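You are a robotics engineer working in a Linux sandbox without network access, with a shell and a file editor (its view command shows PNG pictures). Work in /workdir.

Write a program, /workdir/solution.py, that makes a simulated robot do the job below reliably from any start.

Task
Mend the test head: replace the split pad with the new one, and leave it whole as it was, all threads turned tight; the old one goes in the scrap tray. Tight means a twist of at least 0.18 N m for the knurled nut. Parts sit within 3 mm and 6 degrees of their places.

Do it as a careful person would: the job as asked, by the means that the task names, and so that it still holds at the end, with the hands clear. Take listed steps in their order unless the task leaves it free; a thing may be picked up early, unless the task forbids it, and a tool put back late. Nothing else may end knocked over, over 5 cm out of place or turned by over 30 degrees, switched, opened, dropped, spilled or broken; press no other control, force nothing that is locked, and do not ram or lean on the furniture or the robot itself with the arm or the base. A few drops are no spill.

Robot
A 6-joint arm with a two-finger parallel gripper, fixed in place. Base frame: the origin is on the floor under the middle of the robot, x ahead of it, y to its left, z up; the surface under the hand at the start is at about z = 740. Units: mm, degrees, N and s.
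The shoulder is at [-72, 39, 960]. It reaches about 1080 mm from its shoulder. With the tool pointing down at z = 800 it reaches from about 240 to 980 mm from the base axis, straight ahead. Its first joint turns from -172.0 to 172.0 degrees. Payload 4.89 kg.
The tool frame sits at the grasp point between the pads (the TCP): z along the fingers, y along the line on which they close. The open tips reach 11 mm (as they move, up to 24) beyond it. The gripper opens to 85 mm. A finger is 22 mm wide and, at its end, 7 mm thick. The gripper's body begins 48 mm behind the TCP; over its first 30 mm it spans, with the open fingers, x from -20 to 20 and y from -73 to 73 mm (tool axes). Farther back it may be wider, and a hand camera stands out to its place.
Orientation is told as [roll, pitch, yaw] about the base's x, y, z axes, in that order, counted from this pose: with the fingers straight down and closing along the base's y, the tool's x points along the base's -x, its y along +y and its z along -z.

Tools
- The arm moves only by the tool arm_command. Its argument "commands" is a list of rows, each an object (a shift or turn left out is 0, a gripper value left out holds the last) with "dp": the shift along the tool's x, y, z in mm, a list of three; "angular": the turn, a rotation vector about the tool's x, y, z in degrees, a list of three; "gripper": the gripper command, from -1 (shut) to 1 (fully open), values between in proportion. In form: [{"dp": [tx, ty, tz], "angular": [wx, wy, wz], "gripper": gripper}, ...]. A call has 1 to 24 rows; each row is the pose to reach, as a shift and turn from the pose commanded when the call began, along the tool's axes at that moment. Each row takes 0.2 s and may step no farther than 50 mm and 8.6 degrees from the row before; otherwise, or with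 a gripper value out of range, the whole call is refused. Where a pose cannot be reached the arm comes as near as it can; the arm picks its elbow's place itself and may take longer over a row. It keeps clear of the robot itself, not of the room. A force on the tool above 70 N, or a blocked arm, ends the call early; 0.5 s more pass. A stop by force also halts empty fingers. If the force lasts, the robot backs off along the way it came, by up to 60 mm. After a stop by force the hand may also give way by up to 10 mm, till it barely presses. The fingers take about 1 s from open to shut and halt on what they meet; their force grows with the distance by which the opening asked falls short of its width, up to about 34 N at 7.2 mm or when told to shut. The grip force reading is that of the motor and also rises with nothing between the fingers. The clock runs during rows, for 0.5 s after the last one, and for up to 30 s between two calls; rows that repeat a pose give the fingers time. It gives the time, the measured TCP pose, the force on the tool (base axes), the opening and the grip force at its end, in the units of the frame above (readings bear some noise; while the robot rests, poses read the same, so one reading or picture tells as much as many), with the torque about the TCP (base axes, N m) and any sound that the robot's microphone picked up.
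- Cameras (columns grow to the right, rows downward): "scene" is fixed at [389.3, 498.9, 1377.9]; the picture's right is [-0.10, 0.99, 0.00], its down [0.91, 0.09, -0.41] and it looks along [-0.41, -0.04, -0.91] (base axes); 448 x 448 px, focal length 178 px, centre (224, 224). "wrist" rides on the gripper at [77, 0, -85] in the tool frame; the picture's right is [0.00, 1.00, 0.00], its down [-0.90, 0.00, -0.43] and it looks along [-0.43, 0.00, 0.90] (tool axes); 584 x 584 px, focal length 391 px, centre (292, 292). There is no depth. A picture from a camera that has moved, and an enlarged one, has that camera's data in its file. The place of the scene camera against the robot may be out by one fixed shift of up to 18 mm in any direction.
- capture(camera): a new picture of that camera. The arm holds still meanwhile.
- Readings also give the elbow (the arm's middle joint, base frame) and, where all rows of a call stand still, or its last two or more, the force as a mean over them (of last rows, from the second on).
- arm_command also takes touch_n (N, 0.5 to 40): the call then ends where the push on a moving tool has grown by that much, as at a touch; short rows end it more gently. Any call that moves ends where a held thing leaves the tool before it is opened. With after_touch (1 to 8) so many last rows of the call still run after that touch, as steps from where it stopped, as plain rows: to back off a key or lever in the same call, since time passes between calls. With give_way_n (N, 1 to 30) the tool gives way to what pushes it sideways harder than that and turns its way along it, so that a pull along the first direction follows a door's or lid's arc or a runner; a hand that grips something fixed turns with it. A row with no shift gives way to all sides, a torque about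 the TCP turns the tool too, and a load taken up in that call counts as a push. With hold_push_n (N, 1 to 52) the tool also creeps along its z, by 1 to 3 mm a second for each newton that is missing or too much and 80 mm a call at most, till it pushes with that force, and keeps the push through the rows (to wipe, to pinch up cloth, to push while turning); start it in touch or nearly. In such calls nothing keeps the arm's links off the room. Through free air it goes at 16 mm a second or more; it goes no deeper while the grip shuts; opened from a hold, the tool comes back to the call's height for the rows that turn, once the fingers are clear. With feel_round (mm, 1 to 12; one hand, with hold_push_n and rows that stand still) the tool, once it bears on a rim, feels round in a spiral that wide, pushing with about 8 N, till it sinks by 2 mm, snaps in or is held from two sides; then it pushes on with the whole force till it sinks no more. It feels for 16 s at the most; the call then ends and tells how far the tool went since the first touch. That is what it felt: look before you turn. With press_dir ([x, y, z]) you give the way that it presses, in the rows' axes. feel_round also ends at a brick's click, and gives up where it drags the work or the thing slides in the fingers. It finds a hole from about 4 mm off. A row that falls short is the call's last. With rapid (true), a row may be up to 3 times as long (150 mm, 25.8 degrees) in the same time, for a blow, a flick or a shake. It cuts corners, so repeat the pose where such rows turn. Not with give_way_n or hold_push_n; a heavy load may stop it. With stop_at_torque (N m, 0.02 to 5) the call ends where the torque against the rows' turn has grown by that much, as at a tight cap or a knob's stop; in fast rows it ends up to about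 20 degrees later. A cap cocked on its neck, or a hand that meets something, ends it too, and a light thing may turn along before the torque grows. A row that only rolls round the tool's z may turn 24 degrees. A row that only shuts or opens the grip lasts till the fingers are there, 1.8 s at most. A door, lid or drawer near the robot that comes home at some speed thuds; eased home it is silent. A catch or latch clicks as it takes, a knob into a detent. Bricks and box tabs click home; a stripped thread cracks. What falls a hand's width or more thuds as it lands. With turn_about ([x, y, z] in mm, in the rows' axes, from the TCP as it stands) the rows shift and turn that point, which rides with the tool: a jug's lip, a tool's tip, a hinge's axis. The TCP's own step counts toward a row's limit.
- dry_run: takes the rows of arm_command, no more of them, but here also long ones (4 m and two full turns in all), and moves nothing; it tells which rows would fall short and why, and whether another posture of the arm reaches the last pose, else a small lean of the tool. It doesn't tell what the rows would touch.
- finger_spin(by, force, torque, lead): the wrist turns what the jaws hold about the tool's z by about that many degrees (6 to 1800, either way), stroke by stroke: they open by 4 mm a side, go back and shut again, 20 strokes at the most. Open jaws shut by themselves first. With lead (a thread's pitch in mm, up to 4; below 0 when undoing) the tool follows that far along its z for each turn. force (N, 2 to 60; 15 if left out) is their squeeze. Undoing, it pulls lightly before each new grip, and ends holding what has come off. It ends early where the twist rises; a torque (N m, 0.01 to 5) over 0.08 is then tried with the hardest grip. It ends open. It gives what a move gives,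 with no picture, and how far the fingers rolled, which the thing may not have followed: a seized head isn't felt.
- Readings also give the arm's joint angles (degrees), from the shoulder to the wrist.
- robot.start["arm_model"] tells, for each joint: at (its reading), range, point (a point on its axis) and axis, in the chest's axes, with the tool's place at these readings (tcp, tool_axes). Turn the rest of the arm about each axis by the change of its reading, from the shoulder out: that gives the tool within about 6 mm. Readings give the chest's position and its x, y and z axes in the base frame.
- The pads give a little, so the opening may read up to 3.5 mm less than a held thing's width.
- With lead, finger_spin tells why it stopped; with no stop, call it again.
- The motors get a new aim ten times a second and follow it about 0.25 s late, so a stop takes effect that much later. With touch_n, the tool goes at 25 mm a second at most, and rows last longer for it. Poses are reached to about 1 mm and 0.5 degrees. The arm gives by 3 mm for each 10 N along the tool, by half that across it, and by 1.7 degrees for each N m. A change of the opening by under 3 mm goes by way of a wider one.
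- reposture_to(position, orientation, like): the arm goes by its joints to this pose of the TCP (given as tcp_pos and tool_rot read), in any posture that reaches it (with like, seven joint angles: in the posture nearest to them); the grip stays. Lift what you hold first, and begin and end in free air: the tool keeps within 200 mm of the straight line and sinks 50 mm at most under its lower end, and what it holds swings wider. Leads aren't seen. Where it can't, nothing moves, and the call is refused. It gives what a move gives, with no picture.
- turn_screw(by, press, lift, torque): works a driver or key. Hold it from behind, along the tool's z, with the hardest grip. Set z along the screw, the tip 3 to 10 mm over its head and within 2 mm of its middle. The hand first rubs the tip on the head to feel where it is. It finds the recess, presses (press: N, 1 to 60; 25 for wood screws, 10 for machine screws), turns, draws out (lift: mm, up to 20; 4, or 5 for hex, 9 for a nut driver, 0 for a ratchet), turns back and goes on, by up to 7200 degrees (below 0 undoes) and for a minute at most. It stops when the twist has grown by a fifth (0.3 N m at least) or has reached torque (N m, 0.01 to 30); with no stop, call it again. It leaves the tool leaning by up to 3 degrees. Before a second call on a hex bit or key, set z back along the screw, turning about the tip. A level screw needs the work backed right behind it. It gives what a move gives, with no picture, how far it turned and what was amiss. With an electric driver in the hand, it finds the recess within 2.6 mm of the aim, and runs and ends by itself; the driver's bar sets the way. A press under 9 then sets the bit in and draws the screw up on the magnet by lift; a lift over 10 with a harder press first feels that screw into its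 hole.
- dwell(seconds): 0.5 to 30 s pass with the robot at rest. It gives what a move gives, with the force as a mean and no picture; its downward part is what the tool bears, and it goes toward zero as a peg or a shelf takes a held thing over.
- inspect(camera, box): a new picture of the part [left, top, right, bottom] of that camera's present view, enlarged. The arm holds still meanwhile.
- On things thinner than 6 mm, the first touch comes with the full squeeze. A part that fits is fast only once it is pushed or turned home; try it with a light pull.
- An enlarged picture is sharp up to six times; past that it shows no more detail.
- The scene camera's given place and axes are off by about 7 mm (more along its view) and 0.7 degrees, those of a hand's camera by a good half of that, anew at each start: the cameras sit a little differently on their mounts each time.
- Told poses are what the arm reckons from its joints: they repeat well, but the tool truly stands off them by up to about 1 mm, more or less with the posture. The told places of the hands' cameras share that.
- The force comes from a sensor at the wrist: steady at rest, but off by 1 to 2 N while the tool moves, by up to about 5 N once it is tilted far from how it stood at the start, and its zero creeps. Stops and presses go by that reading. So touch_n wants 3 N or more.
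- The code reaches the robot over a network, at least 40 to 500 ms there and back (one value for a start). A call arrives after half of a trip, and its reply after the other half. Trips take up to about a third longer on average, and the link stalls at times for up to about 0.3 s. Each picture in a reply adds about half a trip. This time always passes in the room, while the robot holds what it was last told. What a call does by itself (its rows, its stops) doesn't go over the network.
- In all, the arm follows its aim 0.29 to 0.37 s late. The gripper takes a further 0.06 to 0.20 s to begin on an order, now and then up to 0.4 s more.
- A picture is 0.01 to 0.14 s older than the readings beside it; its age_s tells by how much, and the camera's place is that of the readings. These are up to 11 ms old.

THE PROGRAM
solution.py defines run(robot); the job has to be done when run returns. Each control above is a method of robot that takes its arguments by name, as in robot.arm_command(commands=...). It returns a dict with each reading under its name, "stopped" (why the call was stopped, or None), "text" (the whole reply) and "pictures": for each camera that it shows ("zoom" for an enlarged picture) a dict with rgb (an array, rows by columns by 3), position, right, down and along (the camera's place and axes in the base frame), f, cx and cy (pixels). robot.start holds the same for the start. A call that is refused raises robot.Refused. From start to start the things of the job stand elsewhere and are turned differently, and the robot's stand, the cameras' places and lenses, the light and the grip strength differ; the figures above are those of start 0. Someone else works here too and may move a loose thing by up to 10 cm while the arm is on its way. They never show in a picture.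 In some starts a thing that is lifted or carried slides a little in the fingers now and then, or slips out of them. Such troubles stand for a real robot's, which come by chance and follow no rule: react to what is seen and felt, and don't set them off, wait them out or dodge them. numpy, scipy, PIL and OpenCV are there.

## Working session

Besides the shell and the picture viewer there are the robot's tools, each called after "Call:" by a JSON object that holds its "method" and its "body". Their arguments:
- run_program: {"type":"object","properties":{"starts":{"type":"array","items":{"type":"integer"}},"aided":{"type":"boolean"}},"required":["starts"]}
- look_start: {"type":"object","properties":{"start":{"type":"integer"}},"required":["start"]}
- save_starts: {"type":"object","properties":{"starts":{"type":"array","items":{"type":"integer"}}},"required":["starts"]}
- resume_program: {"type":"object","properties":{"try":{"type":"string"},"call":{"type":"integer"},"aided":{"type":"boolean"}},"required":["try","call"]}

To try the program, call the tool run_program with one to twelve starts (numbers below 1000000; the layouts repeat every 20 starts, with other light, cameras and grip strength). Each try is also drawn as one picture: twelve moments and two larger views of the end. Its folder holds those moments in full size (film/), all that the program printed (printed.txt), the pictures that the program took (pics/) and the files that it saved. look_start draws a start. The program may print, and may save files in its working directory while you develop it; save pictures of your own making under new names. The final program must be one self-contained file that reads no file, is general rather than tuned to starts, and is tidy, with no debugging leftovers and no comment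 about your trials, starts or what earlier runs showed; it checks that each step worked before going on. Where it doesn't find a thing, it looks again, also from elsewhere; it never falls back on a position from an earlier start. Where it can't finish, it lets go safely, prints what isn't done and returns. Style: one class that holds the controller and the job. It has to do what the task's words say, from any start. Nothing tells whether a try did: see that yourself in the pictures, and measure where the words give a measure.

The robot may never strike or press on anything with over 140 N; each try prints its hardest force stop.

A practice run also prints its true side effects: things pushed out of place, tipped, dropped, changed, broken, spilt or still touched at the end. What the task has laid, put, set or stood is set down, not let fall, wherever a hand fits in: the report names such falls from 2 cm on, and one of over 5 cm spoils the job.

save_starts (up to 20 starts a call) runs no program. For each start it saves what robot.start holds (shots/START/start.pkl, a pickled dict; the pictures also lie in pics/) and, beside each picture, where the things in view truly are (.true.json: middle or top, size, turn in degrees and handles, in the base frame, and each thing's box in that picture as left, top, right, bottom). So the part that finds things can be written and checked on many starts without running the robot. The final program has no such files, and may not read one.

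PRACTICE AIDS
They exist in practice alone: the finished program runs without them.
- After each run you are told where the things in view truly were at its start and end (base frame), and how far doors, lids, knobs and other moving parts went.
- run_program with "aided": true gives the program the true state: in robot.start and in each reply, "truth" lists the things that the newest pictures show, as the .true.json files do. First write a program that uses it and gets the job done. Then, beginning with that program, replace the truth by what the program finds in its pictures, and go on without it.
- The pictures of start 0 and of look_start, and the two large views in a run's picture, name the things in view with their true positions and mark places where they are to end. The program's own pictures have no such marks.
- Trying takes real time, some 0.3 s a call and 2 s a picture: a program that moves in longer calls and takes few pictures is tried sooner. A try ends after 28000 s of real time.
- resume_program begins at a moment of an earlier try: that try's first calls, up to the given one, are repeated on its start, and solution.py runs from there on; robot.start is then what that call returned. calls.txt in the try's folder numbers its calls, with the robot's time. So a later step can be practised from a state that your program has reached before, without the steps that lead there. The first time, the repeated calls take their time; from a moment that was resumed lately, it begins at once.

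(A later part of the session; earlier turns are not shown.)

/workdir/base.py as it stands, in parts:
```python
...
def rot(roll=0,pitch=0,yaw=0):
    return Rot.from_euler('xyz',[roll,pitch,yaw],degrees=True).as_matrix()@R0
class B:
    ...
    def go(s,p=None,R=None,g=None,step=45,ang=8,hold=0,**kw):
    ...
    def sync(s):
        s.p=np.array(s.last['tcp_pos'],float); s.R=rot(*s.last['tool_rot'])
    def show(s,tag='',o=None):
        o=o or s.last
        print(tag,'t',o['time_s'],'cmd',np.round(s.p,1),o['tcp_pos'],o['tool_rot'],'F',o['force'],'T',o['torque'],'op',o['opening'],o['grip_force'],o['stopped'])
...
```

View /workdir/runs/003_start0/film.png

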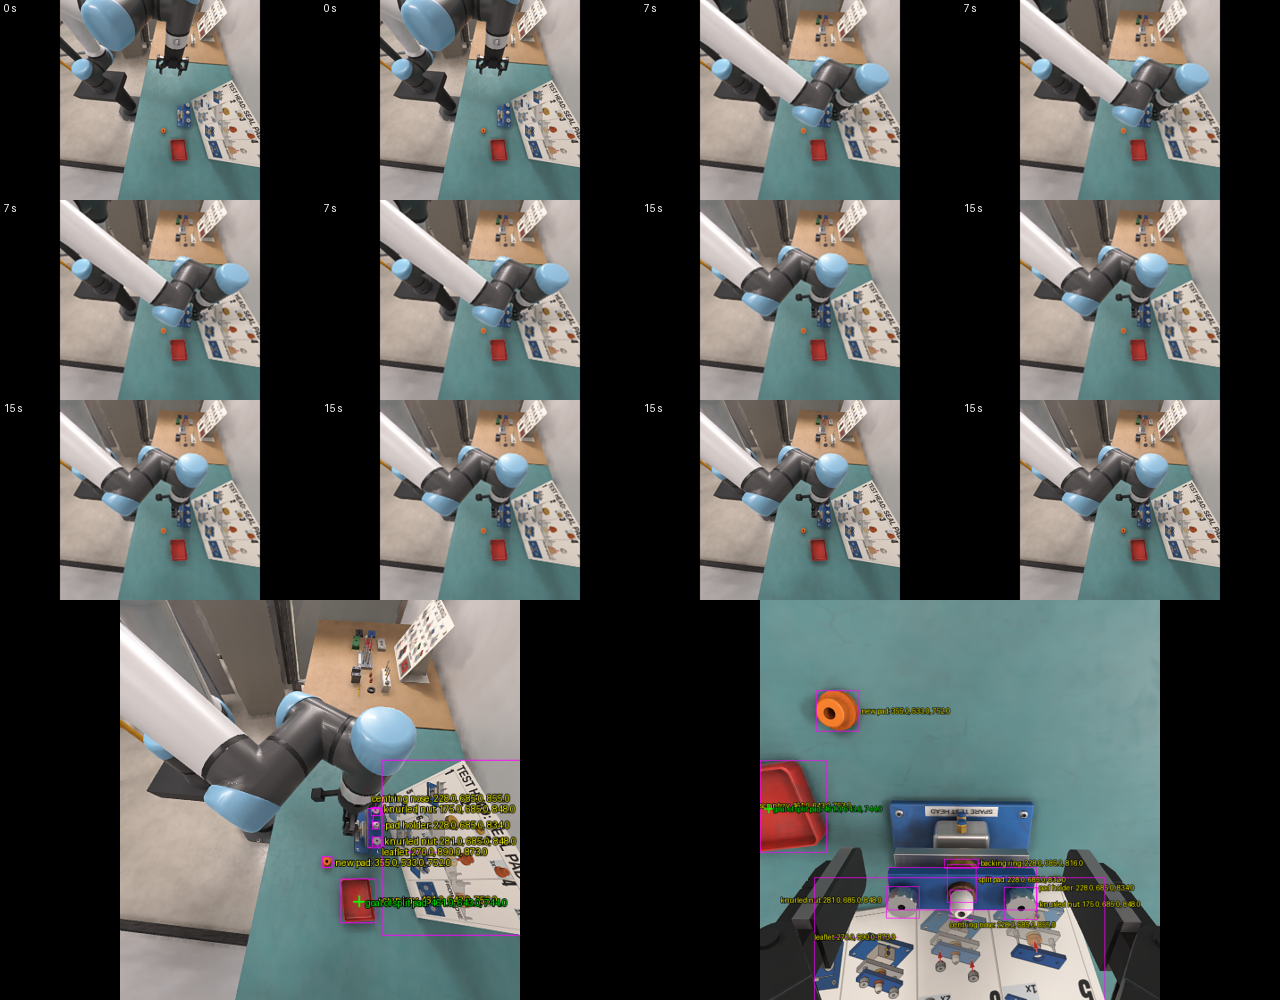

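```bash
cd /workdir; cat > mont.py <<'E'
import sys,numpy as np
from PIL import Image
# mont.py out cols rot180 size files...
out,cols,r,size=sys.argv[1],int(sys.argv[2]),int(sys.argv[3]),int(sys.argv[4])
ims=[np.array(Image.open(f).convert('RGB').rotate(r).resize((size,size),Image.LANCZOS)) for f in sys.argv[5:]]
while len(ims)%cols: ims.append(ims[0]*0)
Image.fromarray(np.vstack([np.hstack(ims[i:i+cols]) for i in range(0,len(ims),cols)])).save(out)
E
P=runs/003_start0/pics; python3 mont.py a.png 2 180 700 $P/004_zoom.png $P/003_zoom.png; python3 mont.py b.png 2 180 700 $P/002_wrist.png $P/009_wrist.png $P/011_wrist.png $P/013_wrist.png
```

```text
(no output)
```

View /workdir/a.png

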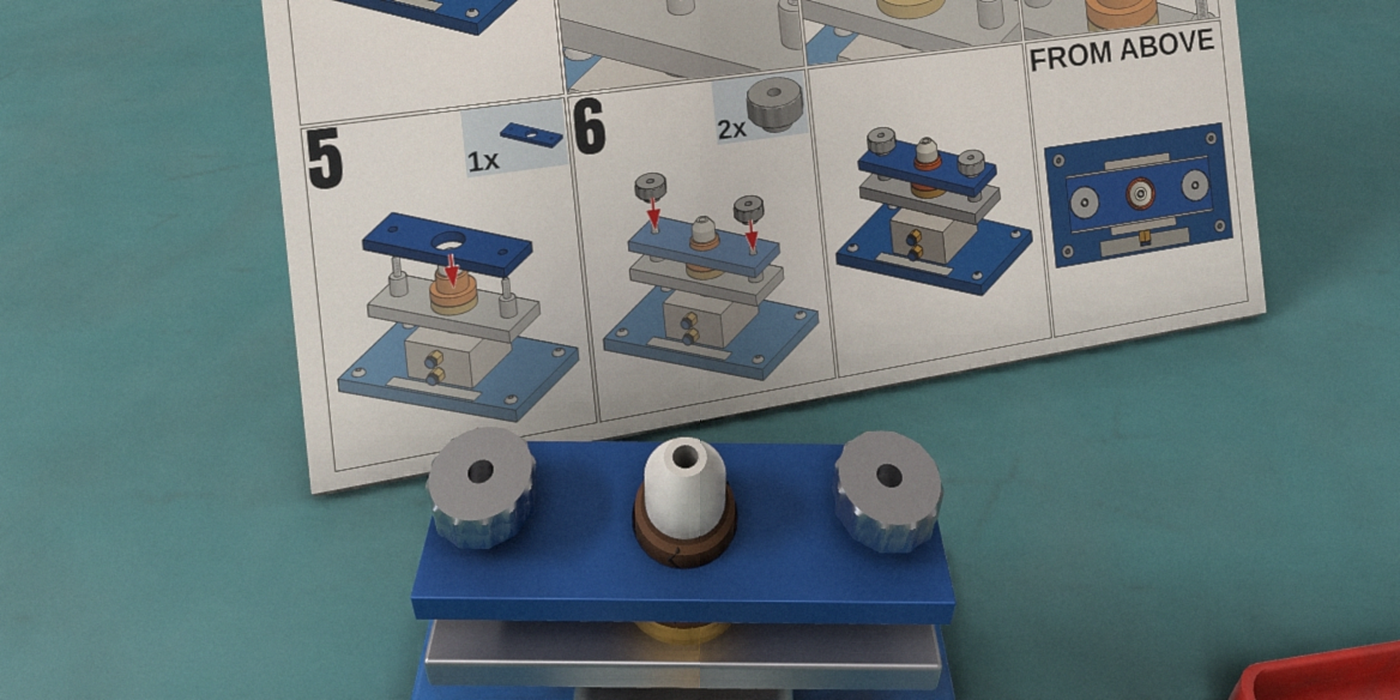

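View /workdir/b.png

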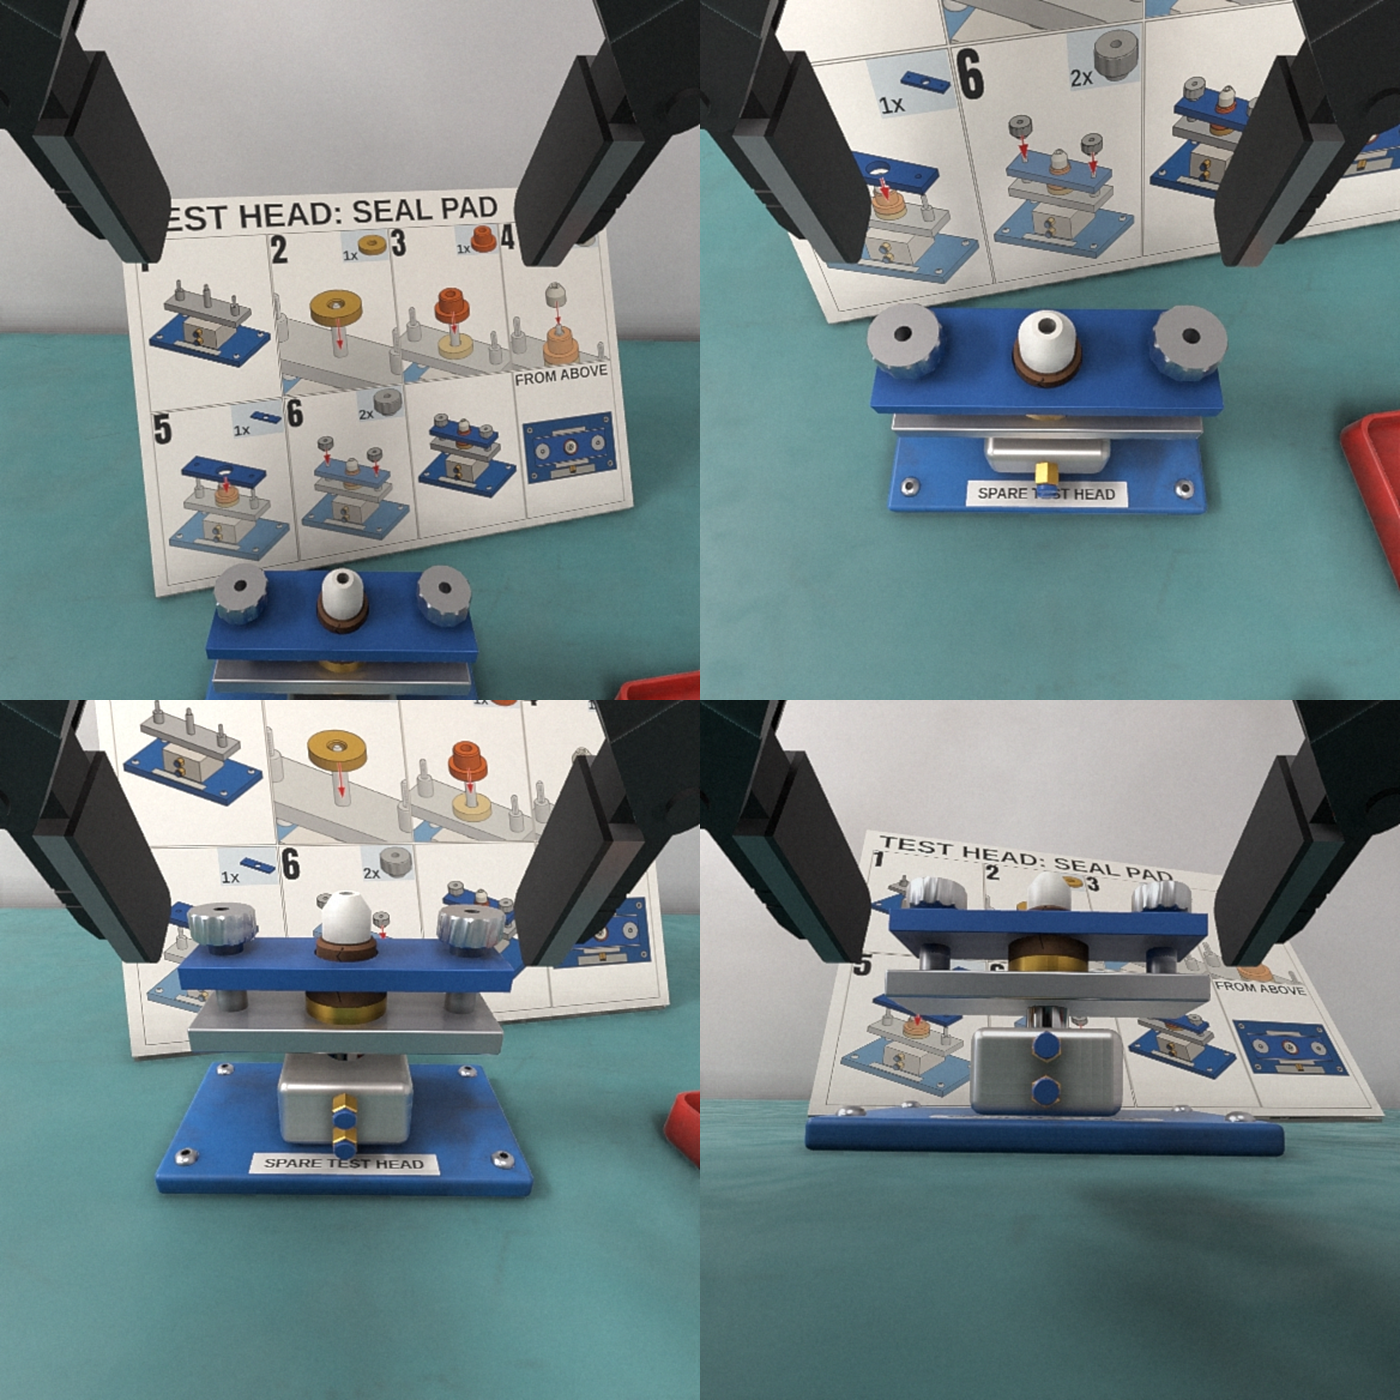

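```bash
cd /workdir; cat > exp2.py <<'E'
def run(robot):
    b=B(robot)
    o=b.go([258,680,1100],rot(0,-40,100))
    o=robot.capture(camera='wrist')
    for box in ([60,170,210,320],[180,170,330,320],[380,160,530,310]):
        o=robot.inspect(camera='wrist',box=box)
    b.go([175,685,900],rot(0,0,90),g=0.1); b.show()
    robot.capture(camera='wrist')
    b.go([175,685,866],step=15,hold=2); b.show()
    robot.capture(camera='wrist')
    b.go(g=-0.5); b.show()
    robot.capture(camera='wrist')
    b.go(g=0.0); b.show()
    b.go([175,685,900]); 
    # tip length against the bench at several openings
    b.go([120,560,900]); 
    for g in (-1,-0.5,-0.33,-0.1,0.1,0.4,1):
        b.go([120,560,775],g=g,hold=3); b.show('free %s'%g)
        b.go([120,560,745],step=2,touch_n=4); b.show('touch %s'%g)
    print(b.last['text'])
    b.go([120,560,900]); 
E
cat base.py exp2.py > solution.py
```

```text
(no output)
```

Call:
{"method": "run_program", "body": {"starts": [0], "aided": true}}

```text
start 0: the program ran to its end; ended at 49 s after 29 calls; force stops 0; side effects: none; picture: runs/004_start0/film.png
truly, at the start (base frame, mm): backing ring middle [228.0, 685.0, 816.0], turned 0.0 degrees; new pad middle [355.0, 533.0, 752.0], turned -57.0 degrees; pad holder middle [228.0, 685.0, 834.0], turned 0.0 degrees; centring nose middle [228.0, 685.0, 855.0], turned 0.0 degrees; knurled nut middle [175.0, 685.0, 848.0], turned 0.0 degrees; knurled nut middle [281.0, 685.0, 848.0], turned 0.0 degrees; split pad middle [228.0, 685.0, 832.0], turned 0.0 degrees; scrap top [461.0, 643.0, 744.0], turned -172.0 degrees
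truly, at the end (base frame, mm): backing ring middle [228.0, 685.0, 816.0], turned 0.0 degrees; new pad middle [355.0, 533.0, 752.0], turned -57.0 degrees; pad holder middle [228.0, 685.0, 834.0], turned 0.0 degrees; centring nose middle [228.0, 685.0, 855.0], turned 0.0 degrees; knurled nut middle [175.0, 685.0, 848.0], turned 0.0 degrees; knurled nut middle [281.0, 685.0, 848.0], turned 0.0 degrees; split pad middle [228.0, 685.0, 832.0], turned 0.0 degrees; scrap top [461.0, 643.0, 744.0], turned -172.0 degrees; leaflet middle [270.0, 890.0, 873.0], turned 13.0 degrees; scrap tray middle [461.0, 643.0, 753.0], turned -172.0 degrees
60.2, 762.6] [0.1, 0.1, 90.2] F [-0.3, 0.1, -0.1] T [-0.02, -0.05, 0.01] op 37.8 0.4 stopped in row 9: the force on the tool changed by as much as was asked; the commanded pose now lies on the row's line, as far along as the tool got
free 0.1 t 34.8 cmd [120. 560. 775.] [119.9, 560.0, 775.3] [0.1, 0.0, 90.2] F [-0.4, -0.2, -0.5] T [0.01, -0.04, -0.01] op 46.8 0.1 None
STOP stopped in row 9: the force on the tool changed by as much as was asked; the commanded pose now lies on the row's line, as far along as the tool got
touch 0.1 t 37.4 cmd [120.1 560.1 761.1] [120.1, 560.1, 761.1] [0.1, 0.0, 90.2] F [0.0, -1.1, 0.6] T [0.16, 0.01, 0.01] op 46.8 0.1 stopped in row 9: the force on the tool changed by as much as was asked; the commanded pose now lies on the row's line, as far along as the tool got
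free 0.4 t 39.0 cmd [120. 560. 775.] [120.0, 560.0, 775.2] [0.1, 0.0, 90.2] F [-0.9, 0.1, -0.6] T [-0.03, -0.13, 0.0] op 60.1 0.0 None
STOP stopped in row 11: the force on the tool changed by as much as was asked; the commanded pose now lies on the row's line, as far along as the tool got
touch 0.4 t 41.9 cmd [120.  560.2 758.8] [120.0, 560.2, 758.8] [0.0, 0.0, 90.2] F [0.0, -0.7, 0.9] T [0.06, 0.02, 0.01] op 60.1 0.1 stopped in row 11: the force on the tool changed by as much as was asked; the commanded pose now lies on the row's line, as far along as the tool got
free 1 t 43.6 cmd [120. 560. 775.] [119.8, 559.7, 775.4] [0.1, 0.0, 90.2] F [-0.8, 0.3, -0.4] T [-0.04, -0.1, -0.01] op 84.6 0.1 None
STOP stopped in row 14: the force on the tool changed by as much as was asked; the commanded pose now lies on the row's line, as far along as the tool got
touch 1 t 47.2 cmd [119.9 559.9 750.6] [119.9, 559.9, 750.6] [0.0, 0.0, 90.2] F [-0.9, 0.1, 0.8] T [-0.07, -0.1, -0.01] op 84.6 0.8 stopped in row 14: the force on the tool changed by as much as was asked; the commanded pose now lies on the row's line, as far along as the tool got
time_s: 47.2
tcp_pos: [119.9, 559.9, 750.6]
tool_rot: [0.0, 0.0, 90.2]
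force: [-0.9, 0.1, 0.8]
torque: [-0.07, -0.1, -0.01]
opening: 84.6
grip_force: 0.8
joint angles: [70.1, 32.6, 0.0, 113.6, 146.1, 90.0, -20.0]
elbow: [131.0, 217.2, 1317.9]
joints allow a turn about the tool's z of: [190.0, -150.0]
chest position: [0.1, -0.0, 960.1]
chest axes: [[1.0, 0.0, 0.0], [0.0, 1.0, 0.0], [0.0, 0.0, 1.0]]
stopped in row 14: the force on the tool changed by as much as was asked; the commanded pose now lies on the row's line, as far along as the tool got
```

```bash
cd /workdir; grep -v STOP runs/004_start0/printed.txt | cut -c1-150 | head -19; P=runs/004_start0/pics; ls $P/*.png; python3 mont.py a.png 3 180 584 $(ls $P/*.png | tail -n 6)
```

```text
 t 7.1 cmd [175. 685. 900.] [175.0, 685.1, 900.7] [0.1, 0.1, 90.2] F [0.1, 0.2, 0.5] T [-0.03, 0.03, 0.01] op 47.2 0.1 None
 t 9.3 cmd [175. 685. 866.] [175.5, 684.7, 865.8] [0.1, 0.0, 90.2] F [1.0, -0.3, 0.4] T [0.03, 0.14, 0.01] op 47.2 0.1 None
 t 12.0 cmd [175. 685. 866.] [175.7, 684.7, 866.0] [0.1, 0.0, 90.2] F [1.2, -0.3, 0.1] T [0.04, 0.15, 0.01] op 28.1 26.1 None
 t 13.8 cmd [175. 685. 866.] [175.7, 684.7, 865.9] [0.1, 0.0, 90.2] F [0.8, -0.4, 0.4] T [0.06, 0.12, 0.01] op 42.9 0.1 None
free -1 t 18.6 cmd [120. 560. 775.] [119.9, 559.8, 775.1] [0.1, 0.0, 90.2] F [-0.7, -0.3, 0.8] T [0.02, -0.08, 0.02] op 0.0 26.8 None
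touch -1 t 21.0 cmd [119.7 559.6 763.5] [119.7, 559.6, 763.5] [0.1, 0.0, 90.2] F [-0.2, -0.5, 0.2] T [0.05, -0.01, 0.01] op 0.0 26.2 stopped in row 8:
free -0.5 t 22.7 cmd [120. 560. 775.] [120.7, 560.0, 775.1] [0.1, 0.0, 90.2] F [-0.4, -0.1, 0.0] T [-0.01, -0.04, 0.0] op 20.7 0.1 None
touch -0.5 t 25.0 cmd [120.4 560.  763.9] [120.4, 560.0, 763.9] [0.1, 0.1, 90.2] F [-0.1, -0.2, 0.8] T [0.0, -0.02, 0.02] op 20.7 0.1 stopped in row 8
free -0.33 t 26.6 cmd [120. 560. 775.] [119.5, 560.1, 775.2] [0.1, 0.0, 90.2] F [-0.5, -0.1, -0.4] T [0.0, -0.09, -0.01] op 28.9 0.1 None
touch -0.33 t 29.0 cmd [119.8 559.9 763.2] [119.8, 559.9, 763.2] [0.1, 0.0, 90.2] F [-0.1, -0.2, 0.4] T [-0.01, 0.01, 0.01] op 28.9 0.0 stopped in row
free -0.1 t 30.7 cmd [120. 560. 775.] [119.6, 559.9, 775.2] [0.1, 0.0, 90.2] F [0.2, -0.5, -0.3] T [0.06, 0.04, 0.0] op 37.8 0.0 None
touch -0.1 t 33.1 cmd [120.1 560.2 762.6] [120.1, 560.2, 762.6] [0.1, 0.1, 90.2] F [-0.3, 0.1, -0.1] T [-0.02, -0.05, 0.01] op 37.8 0.4 stopped in row
free 0.1 t 34.8 cmd [120. 560. 775.] [119.9, 560.0, 775.3] [0.1, 0.0, 90.2] F [-0.4, -0.2, -0.5] T [0.01, -0.04, -0.01] op 46.8 0.1 None
touch 0.1 t 37.4 cmd [120.1 560.1 761.1] [120.1, 560.1, 761.1] [0.1, 0.0, 90.2] F [0.0, -1.1, 0.6] T [0.16, 0.01, 0.01] op 46.8 0.1 stopped in row 9: 
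free 0.4 t 39.0 cmd [120. 560. 775.] [120.0, 560.0, 775.2] [0.1, 0.0, 90.2] F [-0.9, 0.1, -0.6] T [-0.03, -0.13, 0.0] op 60.1 0.0 None
touch 0.4 t 41.9 cmd [120.  560.2 758.8] [120.0, 560.2, 758.8] [0.0, 0.0, 90.2] F [0.0, -0.7, 0.9] T [0.06, 0.02, 0.01] op 60.1 0.1 stopped in row 11:
free 1 t 43.6 cmd [120. 560. 775.] [119.8, 559.7, 775.4] [0.1, 0.0, 90.2] F [-0.8, 0.3, -0.4] T [-0.04, -0.1, -0.01] op 84.6 0.1 None
touch 1 t 47.2 cmd [119.9 559.9 750.6] [119.9, 559.9, 750.6] [0.0, 0.0, 90.2] F [-0.9, 0.1, 0.8] T [-0.07, -0.1, -0.01] op 84.6 0.8 stopped in row 14:
time_s: 47.2
runs/004_start0/pics/000_scene.png
runs/004_start0/pics/000_wrist.png
runs/004_start0/pics/002_wrist.png
runs/004_start0/pics/003_zoom.png
runs/004_start0/pics/004_zoom.png
runs/004_start0/pics/005_zoom.png
runs/004_start0/pics/008_wrist.png
runs/004_start0/pics/010_wrist.png
runs/004_start0/pics/012_wrist.png
```

View /workdir/a.png

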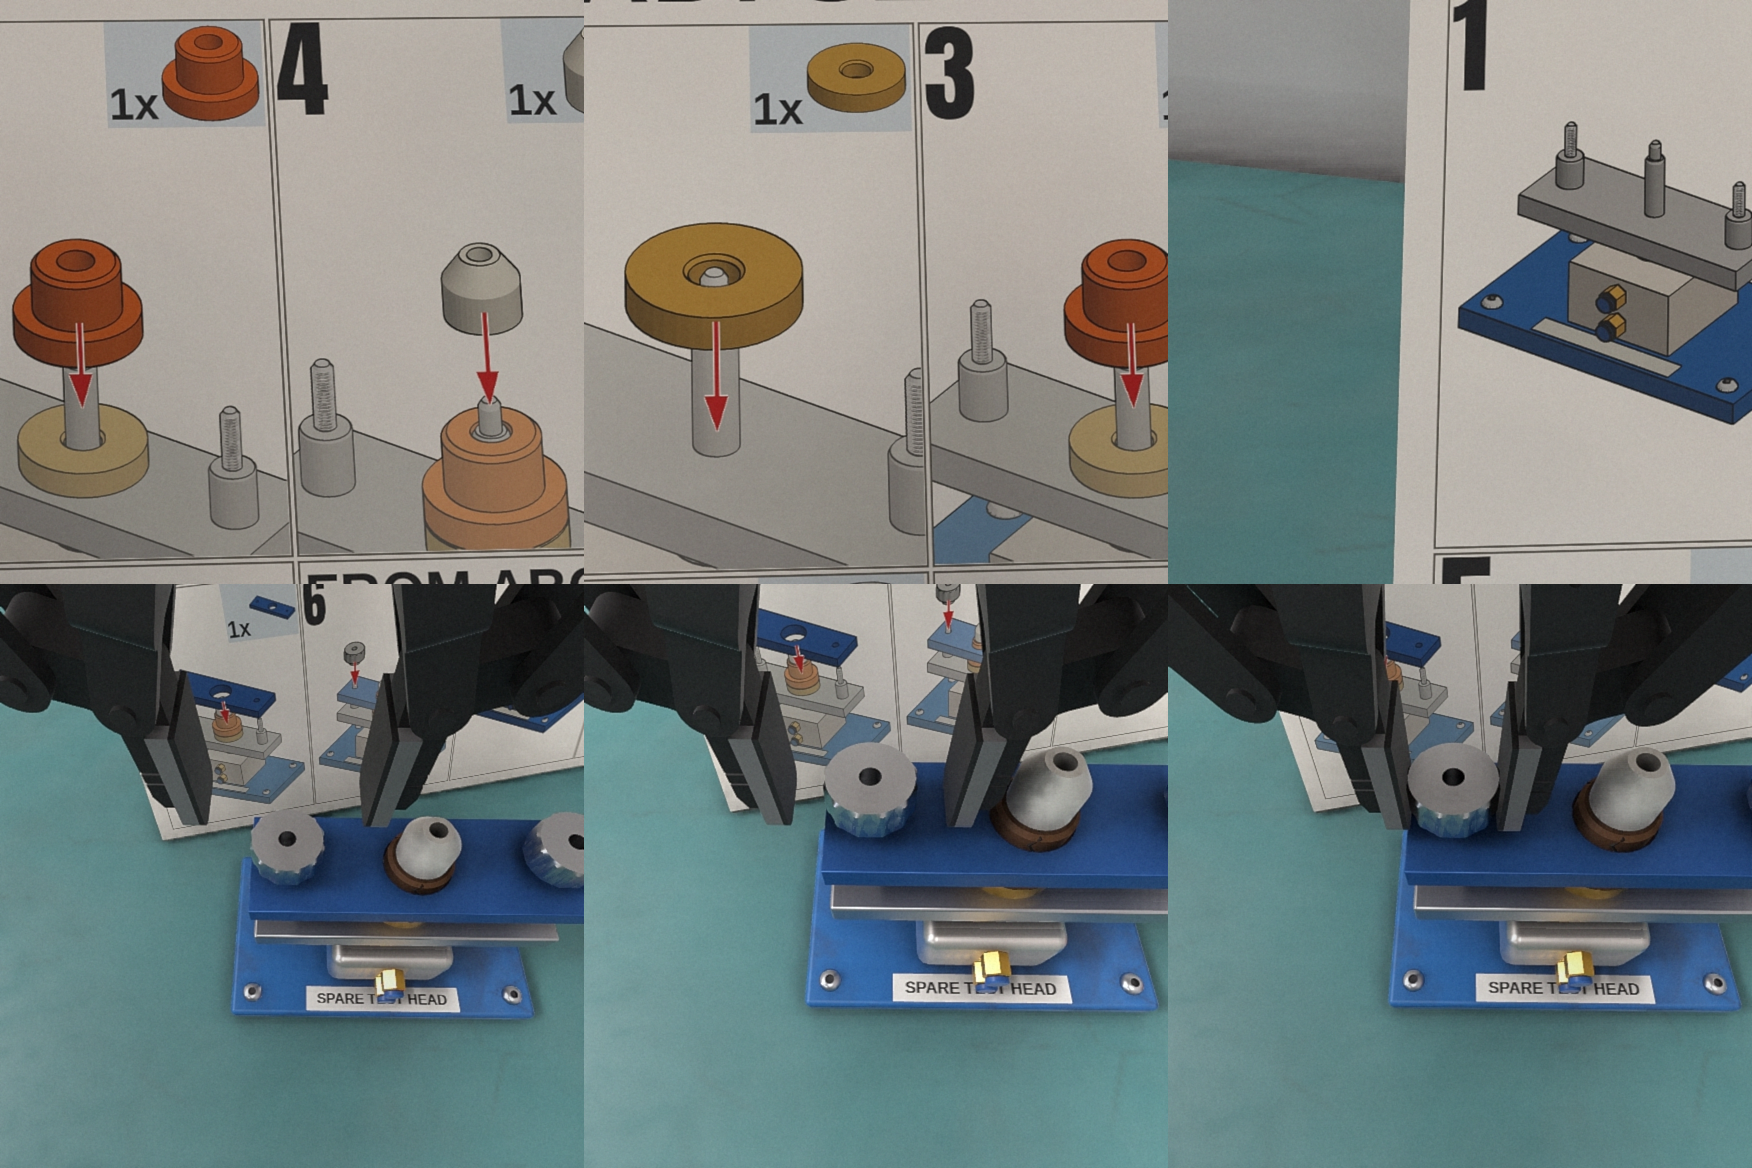

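```bash
cd /workdir; cat > exp3.py <<'E'
def T(b,names=None):
    o=b.r.capture(camera='wrist')
    print('   ',' | '.join(f"{t['name'][:8]} {t.get('centre')} y{t['yaw']} t{t.get('tilt')}" for t in o['truth'] if t['name'][:4] in (names or ('knur','pad ','cent','spli','new ','back'))))
def tail(o): return o['text'].split('chest axes')[-1].split('\n',1)[-1]
def run(robot):
    b=B(robot)
    b.go([175,685,950],rot(0,0,90),g=0.0); b.show()
    b.go([175,685,866],step=15,hold=2); b.show()
    for i in range(6):
        o=robot.finger_spin(by=-1800,lead=-1.0,torque=0.6,force=15); b.last=o; b.sync(); b.show('spin'); print(tail(o)); print([k for k in o])
        T(b,['knur'])
        if o['opening']<30: break
E
cat base.py exp3.py > solution.py
```

```text
(no output)
```

Call:
{"method": "run_program", "body": {"starts": [0], "aided": true}}

```text
start 0: the program ran to its end; ended at 199 s after 8 calls; force stops 0; side effects: th nut is still touched; picture: runs/005_start0/film.png
truly, at the start (base frame, mm): backing ring middle [228.0, 685.0, 816.0], turned 0.0 degrees; new pad middle [355.0, 533.0, 752.0], turned -57.0 degrees; pad holder middle [228.0, 685.0, 834.0], turned 0.0 degrees; centring nose middle [228.0, 685.0, 855.0], turned 0.0 degrees; knurled nut middle [175.0, 685.0, 848.0], turned 0.0 degrees; knurled nut middle [281.0, 685.0, 848.0], turned 0.0 degrees; split pad middle [228.0, 685.0, 832.0], turned 0.0 degrees; scrap top [461.0, 643.0, 744.0], turned -172.0 degrees
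truly, at the end (base frame, mm): backing ring middle [228.0, 685.0, 816.0], turned 0.0 degrees; new pad middle [355.0, 533.0, 752.0], turned -57.0 degrees; pad holder middle [228.0, 685.0, 834.0], turned 0.0 degrees; centring nose middle [228.0, 685.0, 855.0], turned 0.0 degrees; knurled nut middle [175.0, 685.0, 859.0], turned 129.0 degrees; knurled nut middle [281.0, 685.0, 848.0], turned 0.0 degrees; split pad middle [228.0, 685.0, 833.0], turned 0.0 degrees; scrap top [461.0, 643.0, 744.0], turned -172.0 degrees; leaflet middle [270.0, 890.0, 873.0], turned 13.0 degrees; scrap tray middle [461.0, 643.0, 753.0], turned -172.0 degrees
 t 3.2 cmd [175. 685. 950.] [175.3, 684.7, 949.5] [0.1, 0.4, 90.2] F [0.1, -0.9, 0.7] T [0.12, 0.02, 0.01] op 42.9 0.0 None
 t 5.6 cmd [175. 685. 866.] [175.4, 684.8, 865.9] [0.0, 0.3, 90.1] F [0.2, 0.8, 0.6] T [-0.13, 0.04, 0.0] op 42.9 0.1 None
spin t 72.6 cmd [175.7 684.8 869.4] [175.7, 684.8, 869.4] [-0.6, -0.2, -140.0] F [-0.2, -0.7, 0.0] T [0.1, 0.0, -0.01] op 42.1 0.0 None
fingers rolled: -850.0
strokes: 6
['stopped', 'text', 'time_s', 'tcp_pos', 'tool_rot', 'force', 'mean force', 'torque', 'opening', 'grip_force', 'joint angles', 'elbow', 'chest position', 'chest axes', 'fingers rolled', 'strokes', 'truth', 'pictures']
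    knurled  [175.0, 685.0, 850.0] y130.0 t0 | knurled  [281.0, 685.0, 848.0] y0.0 t0
spin t 137.3 cmd [175.7 684.8 871. ] [175.7, 684.8, 871.0] [-0.2, -0.2, -140.2] F [0.0, -0.5, 0.4] T [0.07, 0.0, -0.01] op 42.1 0.0 None
fingers rolled: -720.0
strokes: 5
['stopped', 'text', 'time_s', 'tcp_pos', 'tool_rot', 'force', 'mean force', 'torque', 'opening', 'grip_force', 'joint angles', 'elbow', 'chest position', 'chest axes', 'fingers rolled', 'strokes', 'truth', 'pictures']
    knurled  [175.0, 685.0, 852.0] y130.0 t0 | knurled  [281.0, 685.0, 848.0] y0.0 t0
spin t 198.3 cmd [175.6 684.7 877.3] [175.6, 684.7, 877.3] [0.1, -0.4, -140.3] F [0.1, -0.2, 0.1] T [0.02, 0.03, 0.0] op 28.1 33.8 it has come off its thread and is still held
fingers rolled: -720.0
strokes: 5
stopped: it has come off its thread and is still held
['stopped', 'text', 'time_s', 'tcp_pos', 'tool_rot', 'force', 'torque', 'opening', 'grip_force', 'joint angles', 'elbow', 'chest position', 'chest axes', 'fingers rolled', 'strokes', 'truth', 'pictures']
    knurled  [175.0, 685.0, 859.0] y129.0 t1 | knurled  [281.0, 685.0, 848.0] y0.0 t0
```

```bash
cd /workdir; cat runs/005_start0/calls.txt; cat >> base.py <<'E'
def T(b,names=None):
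    o=b.r.capture(camera='wrist')
    print('   ',' | '.join(f"{t['name'][:8]} {t.get('centre')} y{t['yaw']} t{t.get('tilt')}" for t in o['truth'] if t['name'][:4] in (names or ('knur','pad ','cent','spli','new ','back'))))
def tail(o): return o['text'].split('chest axes')[-1].split('\n',1)[-1].replace('\n',' / ')
def Z(b,box=(219,310,365,456)): b.r.inspect(camera='wrist',box=list(box))
def park(b,xy,z,yaw=90,g=0.1):
    b.go([b.p[0],b.p[1],925],step=10); b.show('lifted'); Z(b)
    cur=(b.last['tool_rot'][2]+100)%360-100
    b.go(None,rot(0,0,(cur+yaw)/2))
    b.go([xy[0],xy[1],925],rot(0,0,yaw))
    b.go([xy[0],xy[1],z+8],step=25)
    b.go([xy[0],xy[1],z-6],step=1.5,touch_n=4); b.show('down')
    b.go(g=g); b.go([xy[0],xy[1],z+60]); T(b); b.go([xy[0],xy[1],925])
E
cat > exp4.py <<'E'
def run(robot):
    b=B(robot)
    park(b,(120,560),767)
    b.go([281,685,925],rot(0,0,90),g=0.0)
    b.go([281,685,866],step=15,hold=2); b.show()
    # own strokes
    b.go(None,rot(0,0,0)); b.go(None,rot(0,0,-60))
    z=866
    for i in range(10):
        b.go(g=-1); b.show('grip')
        rows=[dict(dp=[0,0,-22.5*k/360],angular=[0,0,-22.5*k]) for k in range(1,13)]
        o=robot.arm_command(commands=rows); b.last=o; z+=.75; b.p=np.array([281,685,z]); b.R=rot(0,0,210); b.show('turned')
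        b.go([281,685,z+2.5],hold=2); b.show('pull'); print(b.last.get('mean force'))
        if b.last['force'][2]>-2.5: break
        b.go([281,685,z]); b.go(g=-0.1)
        rows=[dict(angular=[0,0,22.5*k]) for k in range(1,13)]
        o=robot.arm_command(commands=rows); b.last=o; b.R=rot(0,0,-60)
    T(b)
    park(b,(180,520),767)
    b.go([228,685,925],rot(0,0,90),g=0.0); T(b); Z(b,(146,230,438,522))
    b.go([228,685,872],step=15,hold=2); b.show(); Z(b)
    b.go(g=-1); b.show('nose'); Z(b)
    for k in range(4):
        b.go(b.p+[0,0,2.5],hold=2); b.show('pull')
    park(b,(240,520),766)
    b.go([228,685,925],rot(0,0,90),g=0.5); T(b); Z(b,(146,230,438,522))
    b.go([228,685,925],rot(0,0,0),g=0.5); T(b)
    b.go([228,685,851.5],step=15,hold=2); b.show(); T(b)
    b.go(g=-1); b.show('holder'); T(b)
    for k in range(4):
        b.go(b.p+[0,0,2.5],hold=2); b.show('pull')
    park(b,(40,640),762,yaw=0,g=0.5)
    b.go([228,685,925],rot(0,0,90),g=0.2); T(b); Z(b,(146,230,438,522))
    b.go([228,685,856],step=15,hold=2); b.show(); Z(b)
    b.go(g=-1); b.show('pad'); Z(b)
    for k in range(4):
        b.go(b.p+[0,0,2.5],hold=2); b.show('pull')
    park(b,(461,643),780,yaw=90,g=0.2)
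    b.go([228,685,925],rot(0,0,90),g=1); T(b); Z(b,(146,230,438,522))
    b.go([228,590,880],rot(0,-45,90)); T(b); Z(b,(146,230,438,522))
    b.go([228,590,925],rot(0,0,90))
E
cat base.py exp4.py > solution.py
```

```text
1 3.2 s arm_command
2 5.6 s arm_command
3 72.6 s finger_spin
4 72.9 s capture
5 137.3 s finger_spin
6 137.6 s capture
7 198.3 s finger_spin
8 198.6 s capture
```

Call:
{"method": "resume_program", "body": {"try": "runs/005_start0", "call": 7, "aided": true}}

```text
start 0: the program ran to its end; ended at 442 s after 148 calls; force stops 0; side effects: none; picture: runs/006_start0/film.png
truly, at the start (base frame, mm): backing ring middle [228.0, 685.0, 816.0], turned 0.0 degrees; new pad middle [355.0, 533.0, 752.0], turned -57.0 degrees; pad holder middle [228.0, 685.0, 834.0], turned 0.0 degrees; centring nose middle [228.0, 685.0, 855.0], turned 0.0 degrees; knurled nut middle [175.0, 685.0, 848.0], turned 0.0 degrees; knurled nut middle [281.0, 685.0, 848.0], turned 0.0 degrees; split pad middle [228.0, 685.0, 832.0], turned 0.0 degrees; scrap top [461.0, 643.0, 744.0], turned -172.0 degrees
truly, at the end (base frame, mm): backing ring middle [228.0, 685.0, 816.0], turned 0.0 degrees; new pad middle [355.0, 533.0, 752.0], turned -57.0 degrees; pad holder middle [41.0, 635.0, 745.0], turned 0.0 degrees; centring nose middle [239.0, 520.0, 749.0], turned 0.0 degrees; knurled nut middle [121.0, 560.0, 749.0], turned 0.0 degrees; knurled nut middle [180.0, 521.0, 749.0], turned 151.0 degrees; split pad middle [461.0, 644.0, 756.0], turned 0.0 degrees; scrap top [461.0, 643.0, 744.0], turned -172.0 degrees; scrap tray middle [461.0, 643.0, 753.0], turned -172.0 degrees; leaflet middle [270.0, 890.0, 873.0], turned 13.0 degrees
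0 t0 | knurled  [180.0, 521.0, 749.0] y151.0 t0
    backing  [228.0, 685.0, 816.0] y0.0 t0 | new pad [355.0, 533.0, 752.0] y-57.0 t0 | pad hold [41.0, 635.0, 745.0] y0.0 t0 | centring [239.0, 520.0, 749.0] y0.0 t0 | knurled  [121.0, 560.0, 749.0] y0.0 t0 | knurled  [180.0, 521.0, 749.0] y151.0 t0 | split pa [228.0, 685.0, 832.0] y0.0 t0
 t 411.4 cmd [228. 685. 856.] [227.9, 684.6, 856.1] [0.1, 0.0, 89.8] F [-0.4, 0.5, -0.1] T [-0.08, -0.06, 0.01] op 51.1 0.1 None
pad t 413.4 cmd [228. 685. 856.] [227.9, 684.7, 856.4] [0.1, 0.0, 89.8] F [0.4, 0.5, 1.0] T [-0.09, 0.02, 0.01] op 26.5 33.4 None
pull t 415.2 cmd [228.  685.  858.5] [228.0, 684.4, 858.4] [0.1, 0.0, 89.8] F [-0.1, -0.4, -0.5] T [0.04, -0.03, 0.0] op 26.5 33.9 None
pull t 416.7 cmd [228. 685. 861.] [228.0, 684.5, 861.2] [0.1, 0.0, 89.8] F [0.0, -0.4, -0.6] T [0.03, -0.02, -0.01] op 26.5 34.0 None
pull t 418.2 cmd [228.  685.  863.5] [227.7, 684.5, 863.1] [0.1, -0.1, 89.8] F [-0.6, 0.7, 0.2] T [-0.11, -0.1, 0.01] op 26.5 33.7 None
pull t 419.7 cmd [228. 685. 866.] [227.8, 684.5, 865.9] [0.1, -0.1, 89.8] F [-0.5, -0.2, 0.0] T [0.03, -0.06, -0.01] op 26.5 33.2 None
lifted t 421.7 cmd [228. 685. 925.] [227.9, 684.3, 924.6] [0.1, -0.1, 89.8] F [-0.8, -0.8, 0.1] T [0.09, -0.12, -0.01] op 26.5 34.1 None
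STOP stopped in row 9: the force on the tool changed by as much as was asked; the commanded pose now lies on the row's line, as far along as the tool got
down t 429.9 cmd [461.  642.7 780.3] [461.0, 642.7, 780.3] [-0.1, -0.1, 89.9] F [0.3, -0.2, 0.2] T [0.04, 0.01, 0.0] op 26.5 33.8 stopped in row 9: the force on the tool changed by as much as was asked; the commanded pose now lies on the row's line, as far along as the tool got
    new pad [355.0, 533.0, 752.0] y-57.0 t0 | pad hold [41.0, 635.0, 745.0] y0.0 t0 | centring [239.0, 520.0, 749.0] y0.0 t0 | knurled  [121.0, 560.0, 749.0] y0.0 t0 | knurled  [180.0, 521.0, 749.0] y151.0 t0 | split pa [461.0, 644.0, 756.0] y0.0 t0
    backing  [228.0, 685.0, 816.0] y0.0 t0 | new pad [355.0, 533.0, 752.0] y-57.0 t0 | pad hold [41.0, 635.0, 745.0] y0.0 t0 | centring [239.0, 520.0, 749.0] y0.0 t0 | knurled  [121.0, 560.0, 749.0] y0.0 t0 | knurled  [180.0, 521.0, 749.0] y151.0 t0 | split pa [461.0, 644.0, 756.0] y0.0 t0
    backing  [228.0, 685.0, 816.0] y0.0 t0 | new pad [355.0, 533.0, 752.0] y-57.0 t0 | pad hold [41.0, 635.0, 745.0] y0.0 t0 | centring [239.0, 520.0, 749.0] y0.0 t0 | knurled  [121.0, 560.0, 749.0] y0.0 t0 | knurled  [180.0, 521.0, 749.0] y151.0 t0
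```

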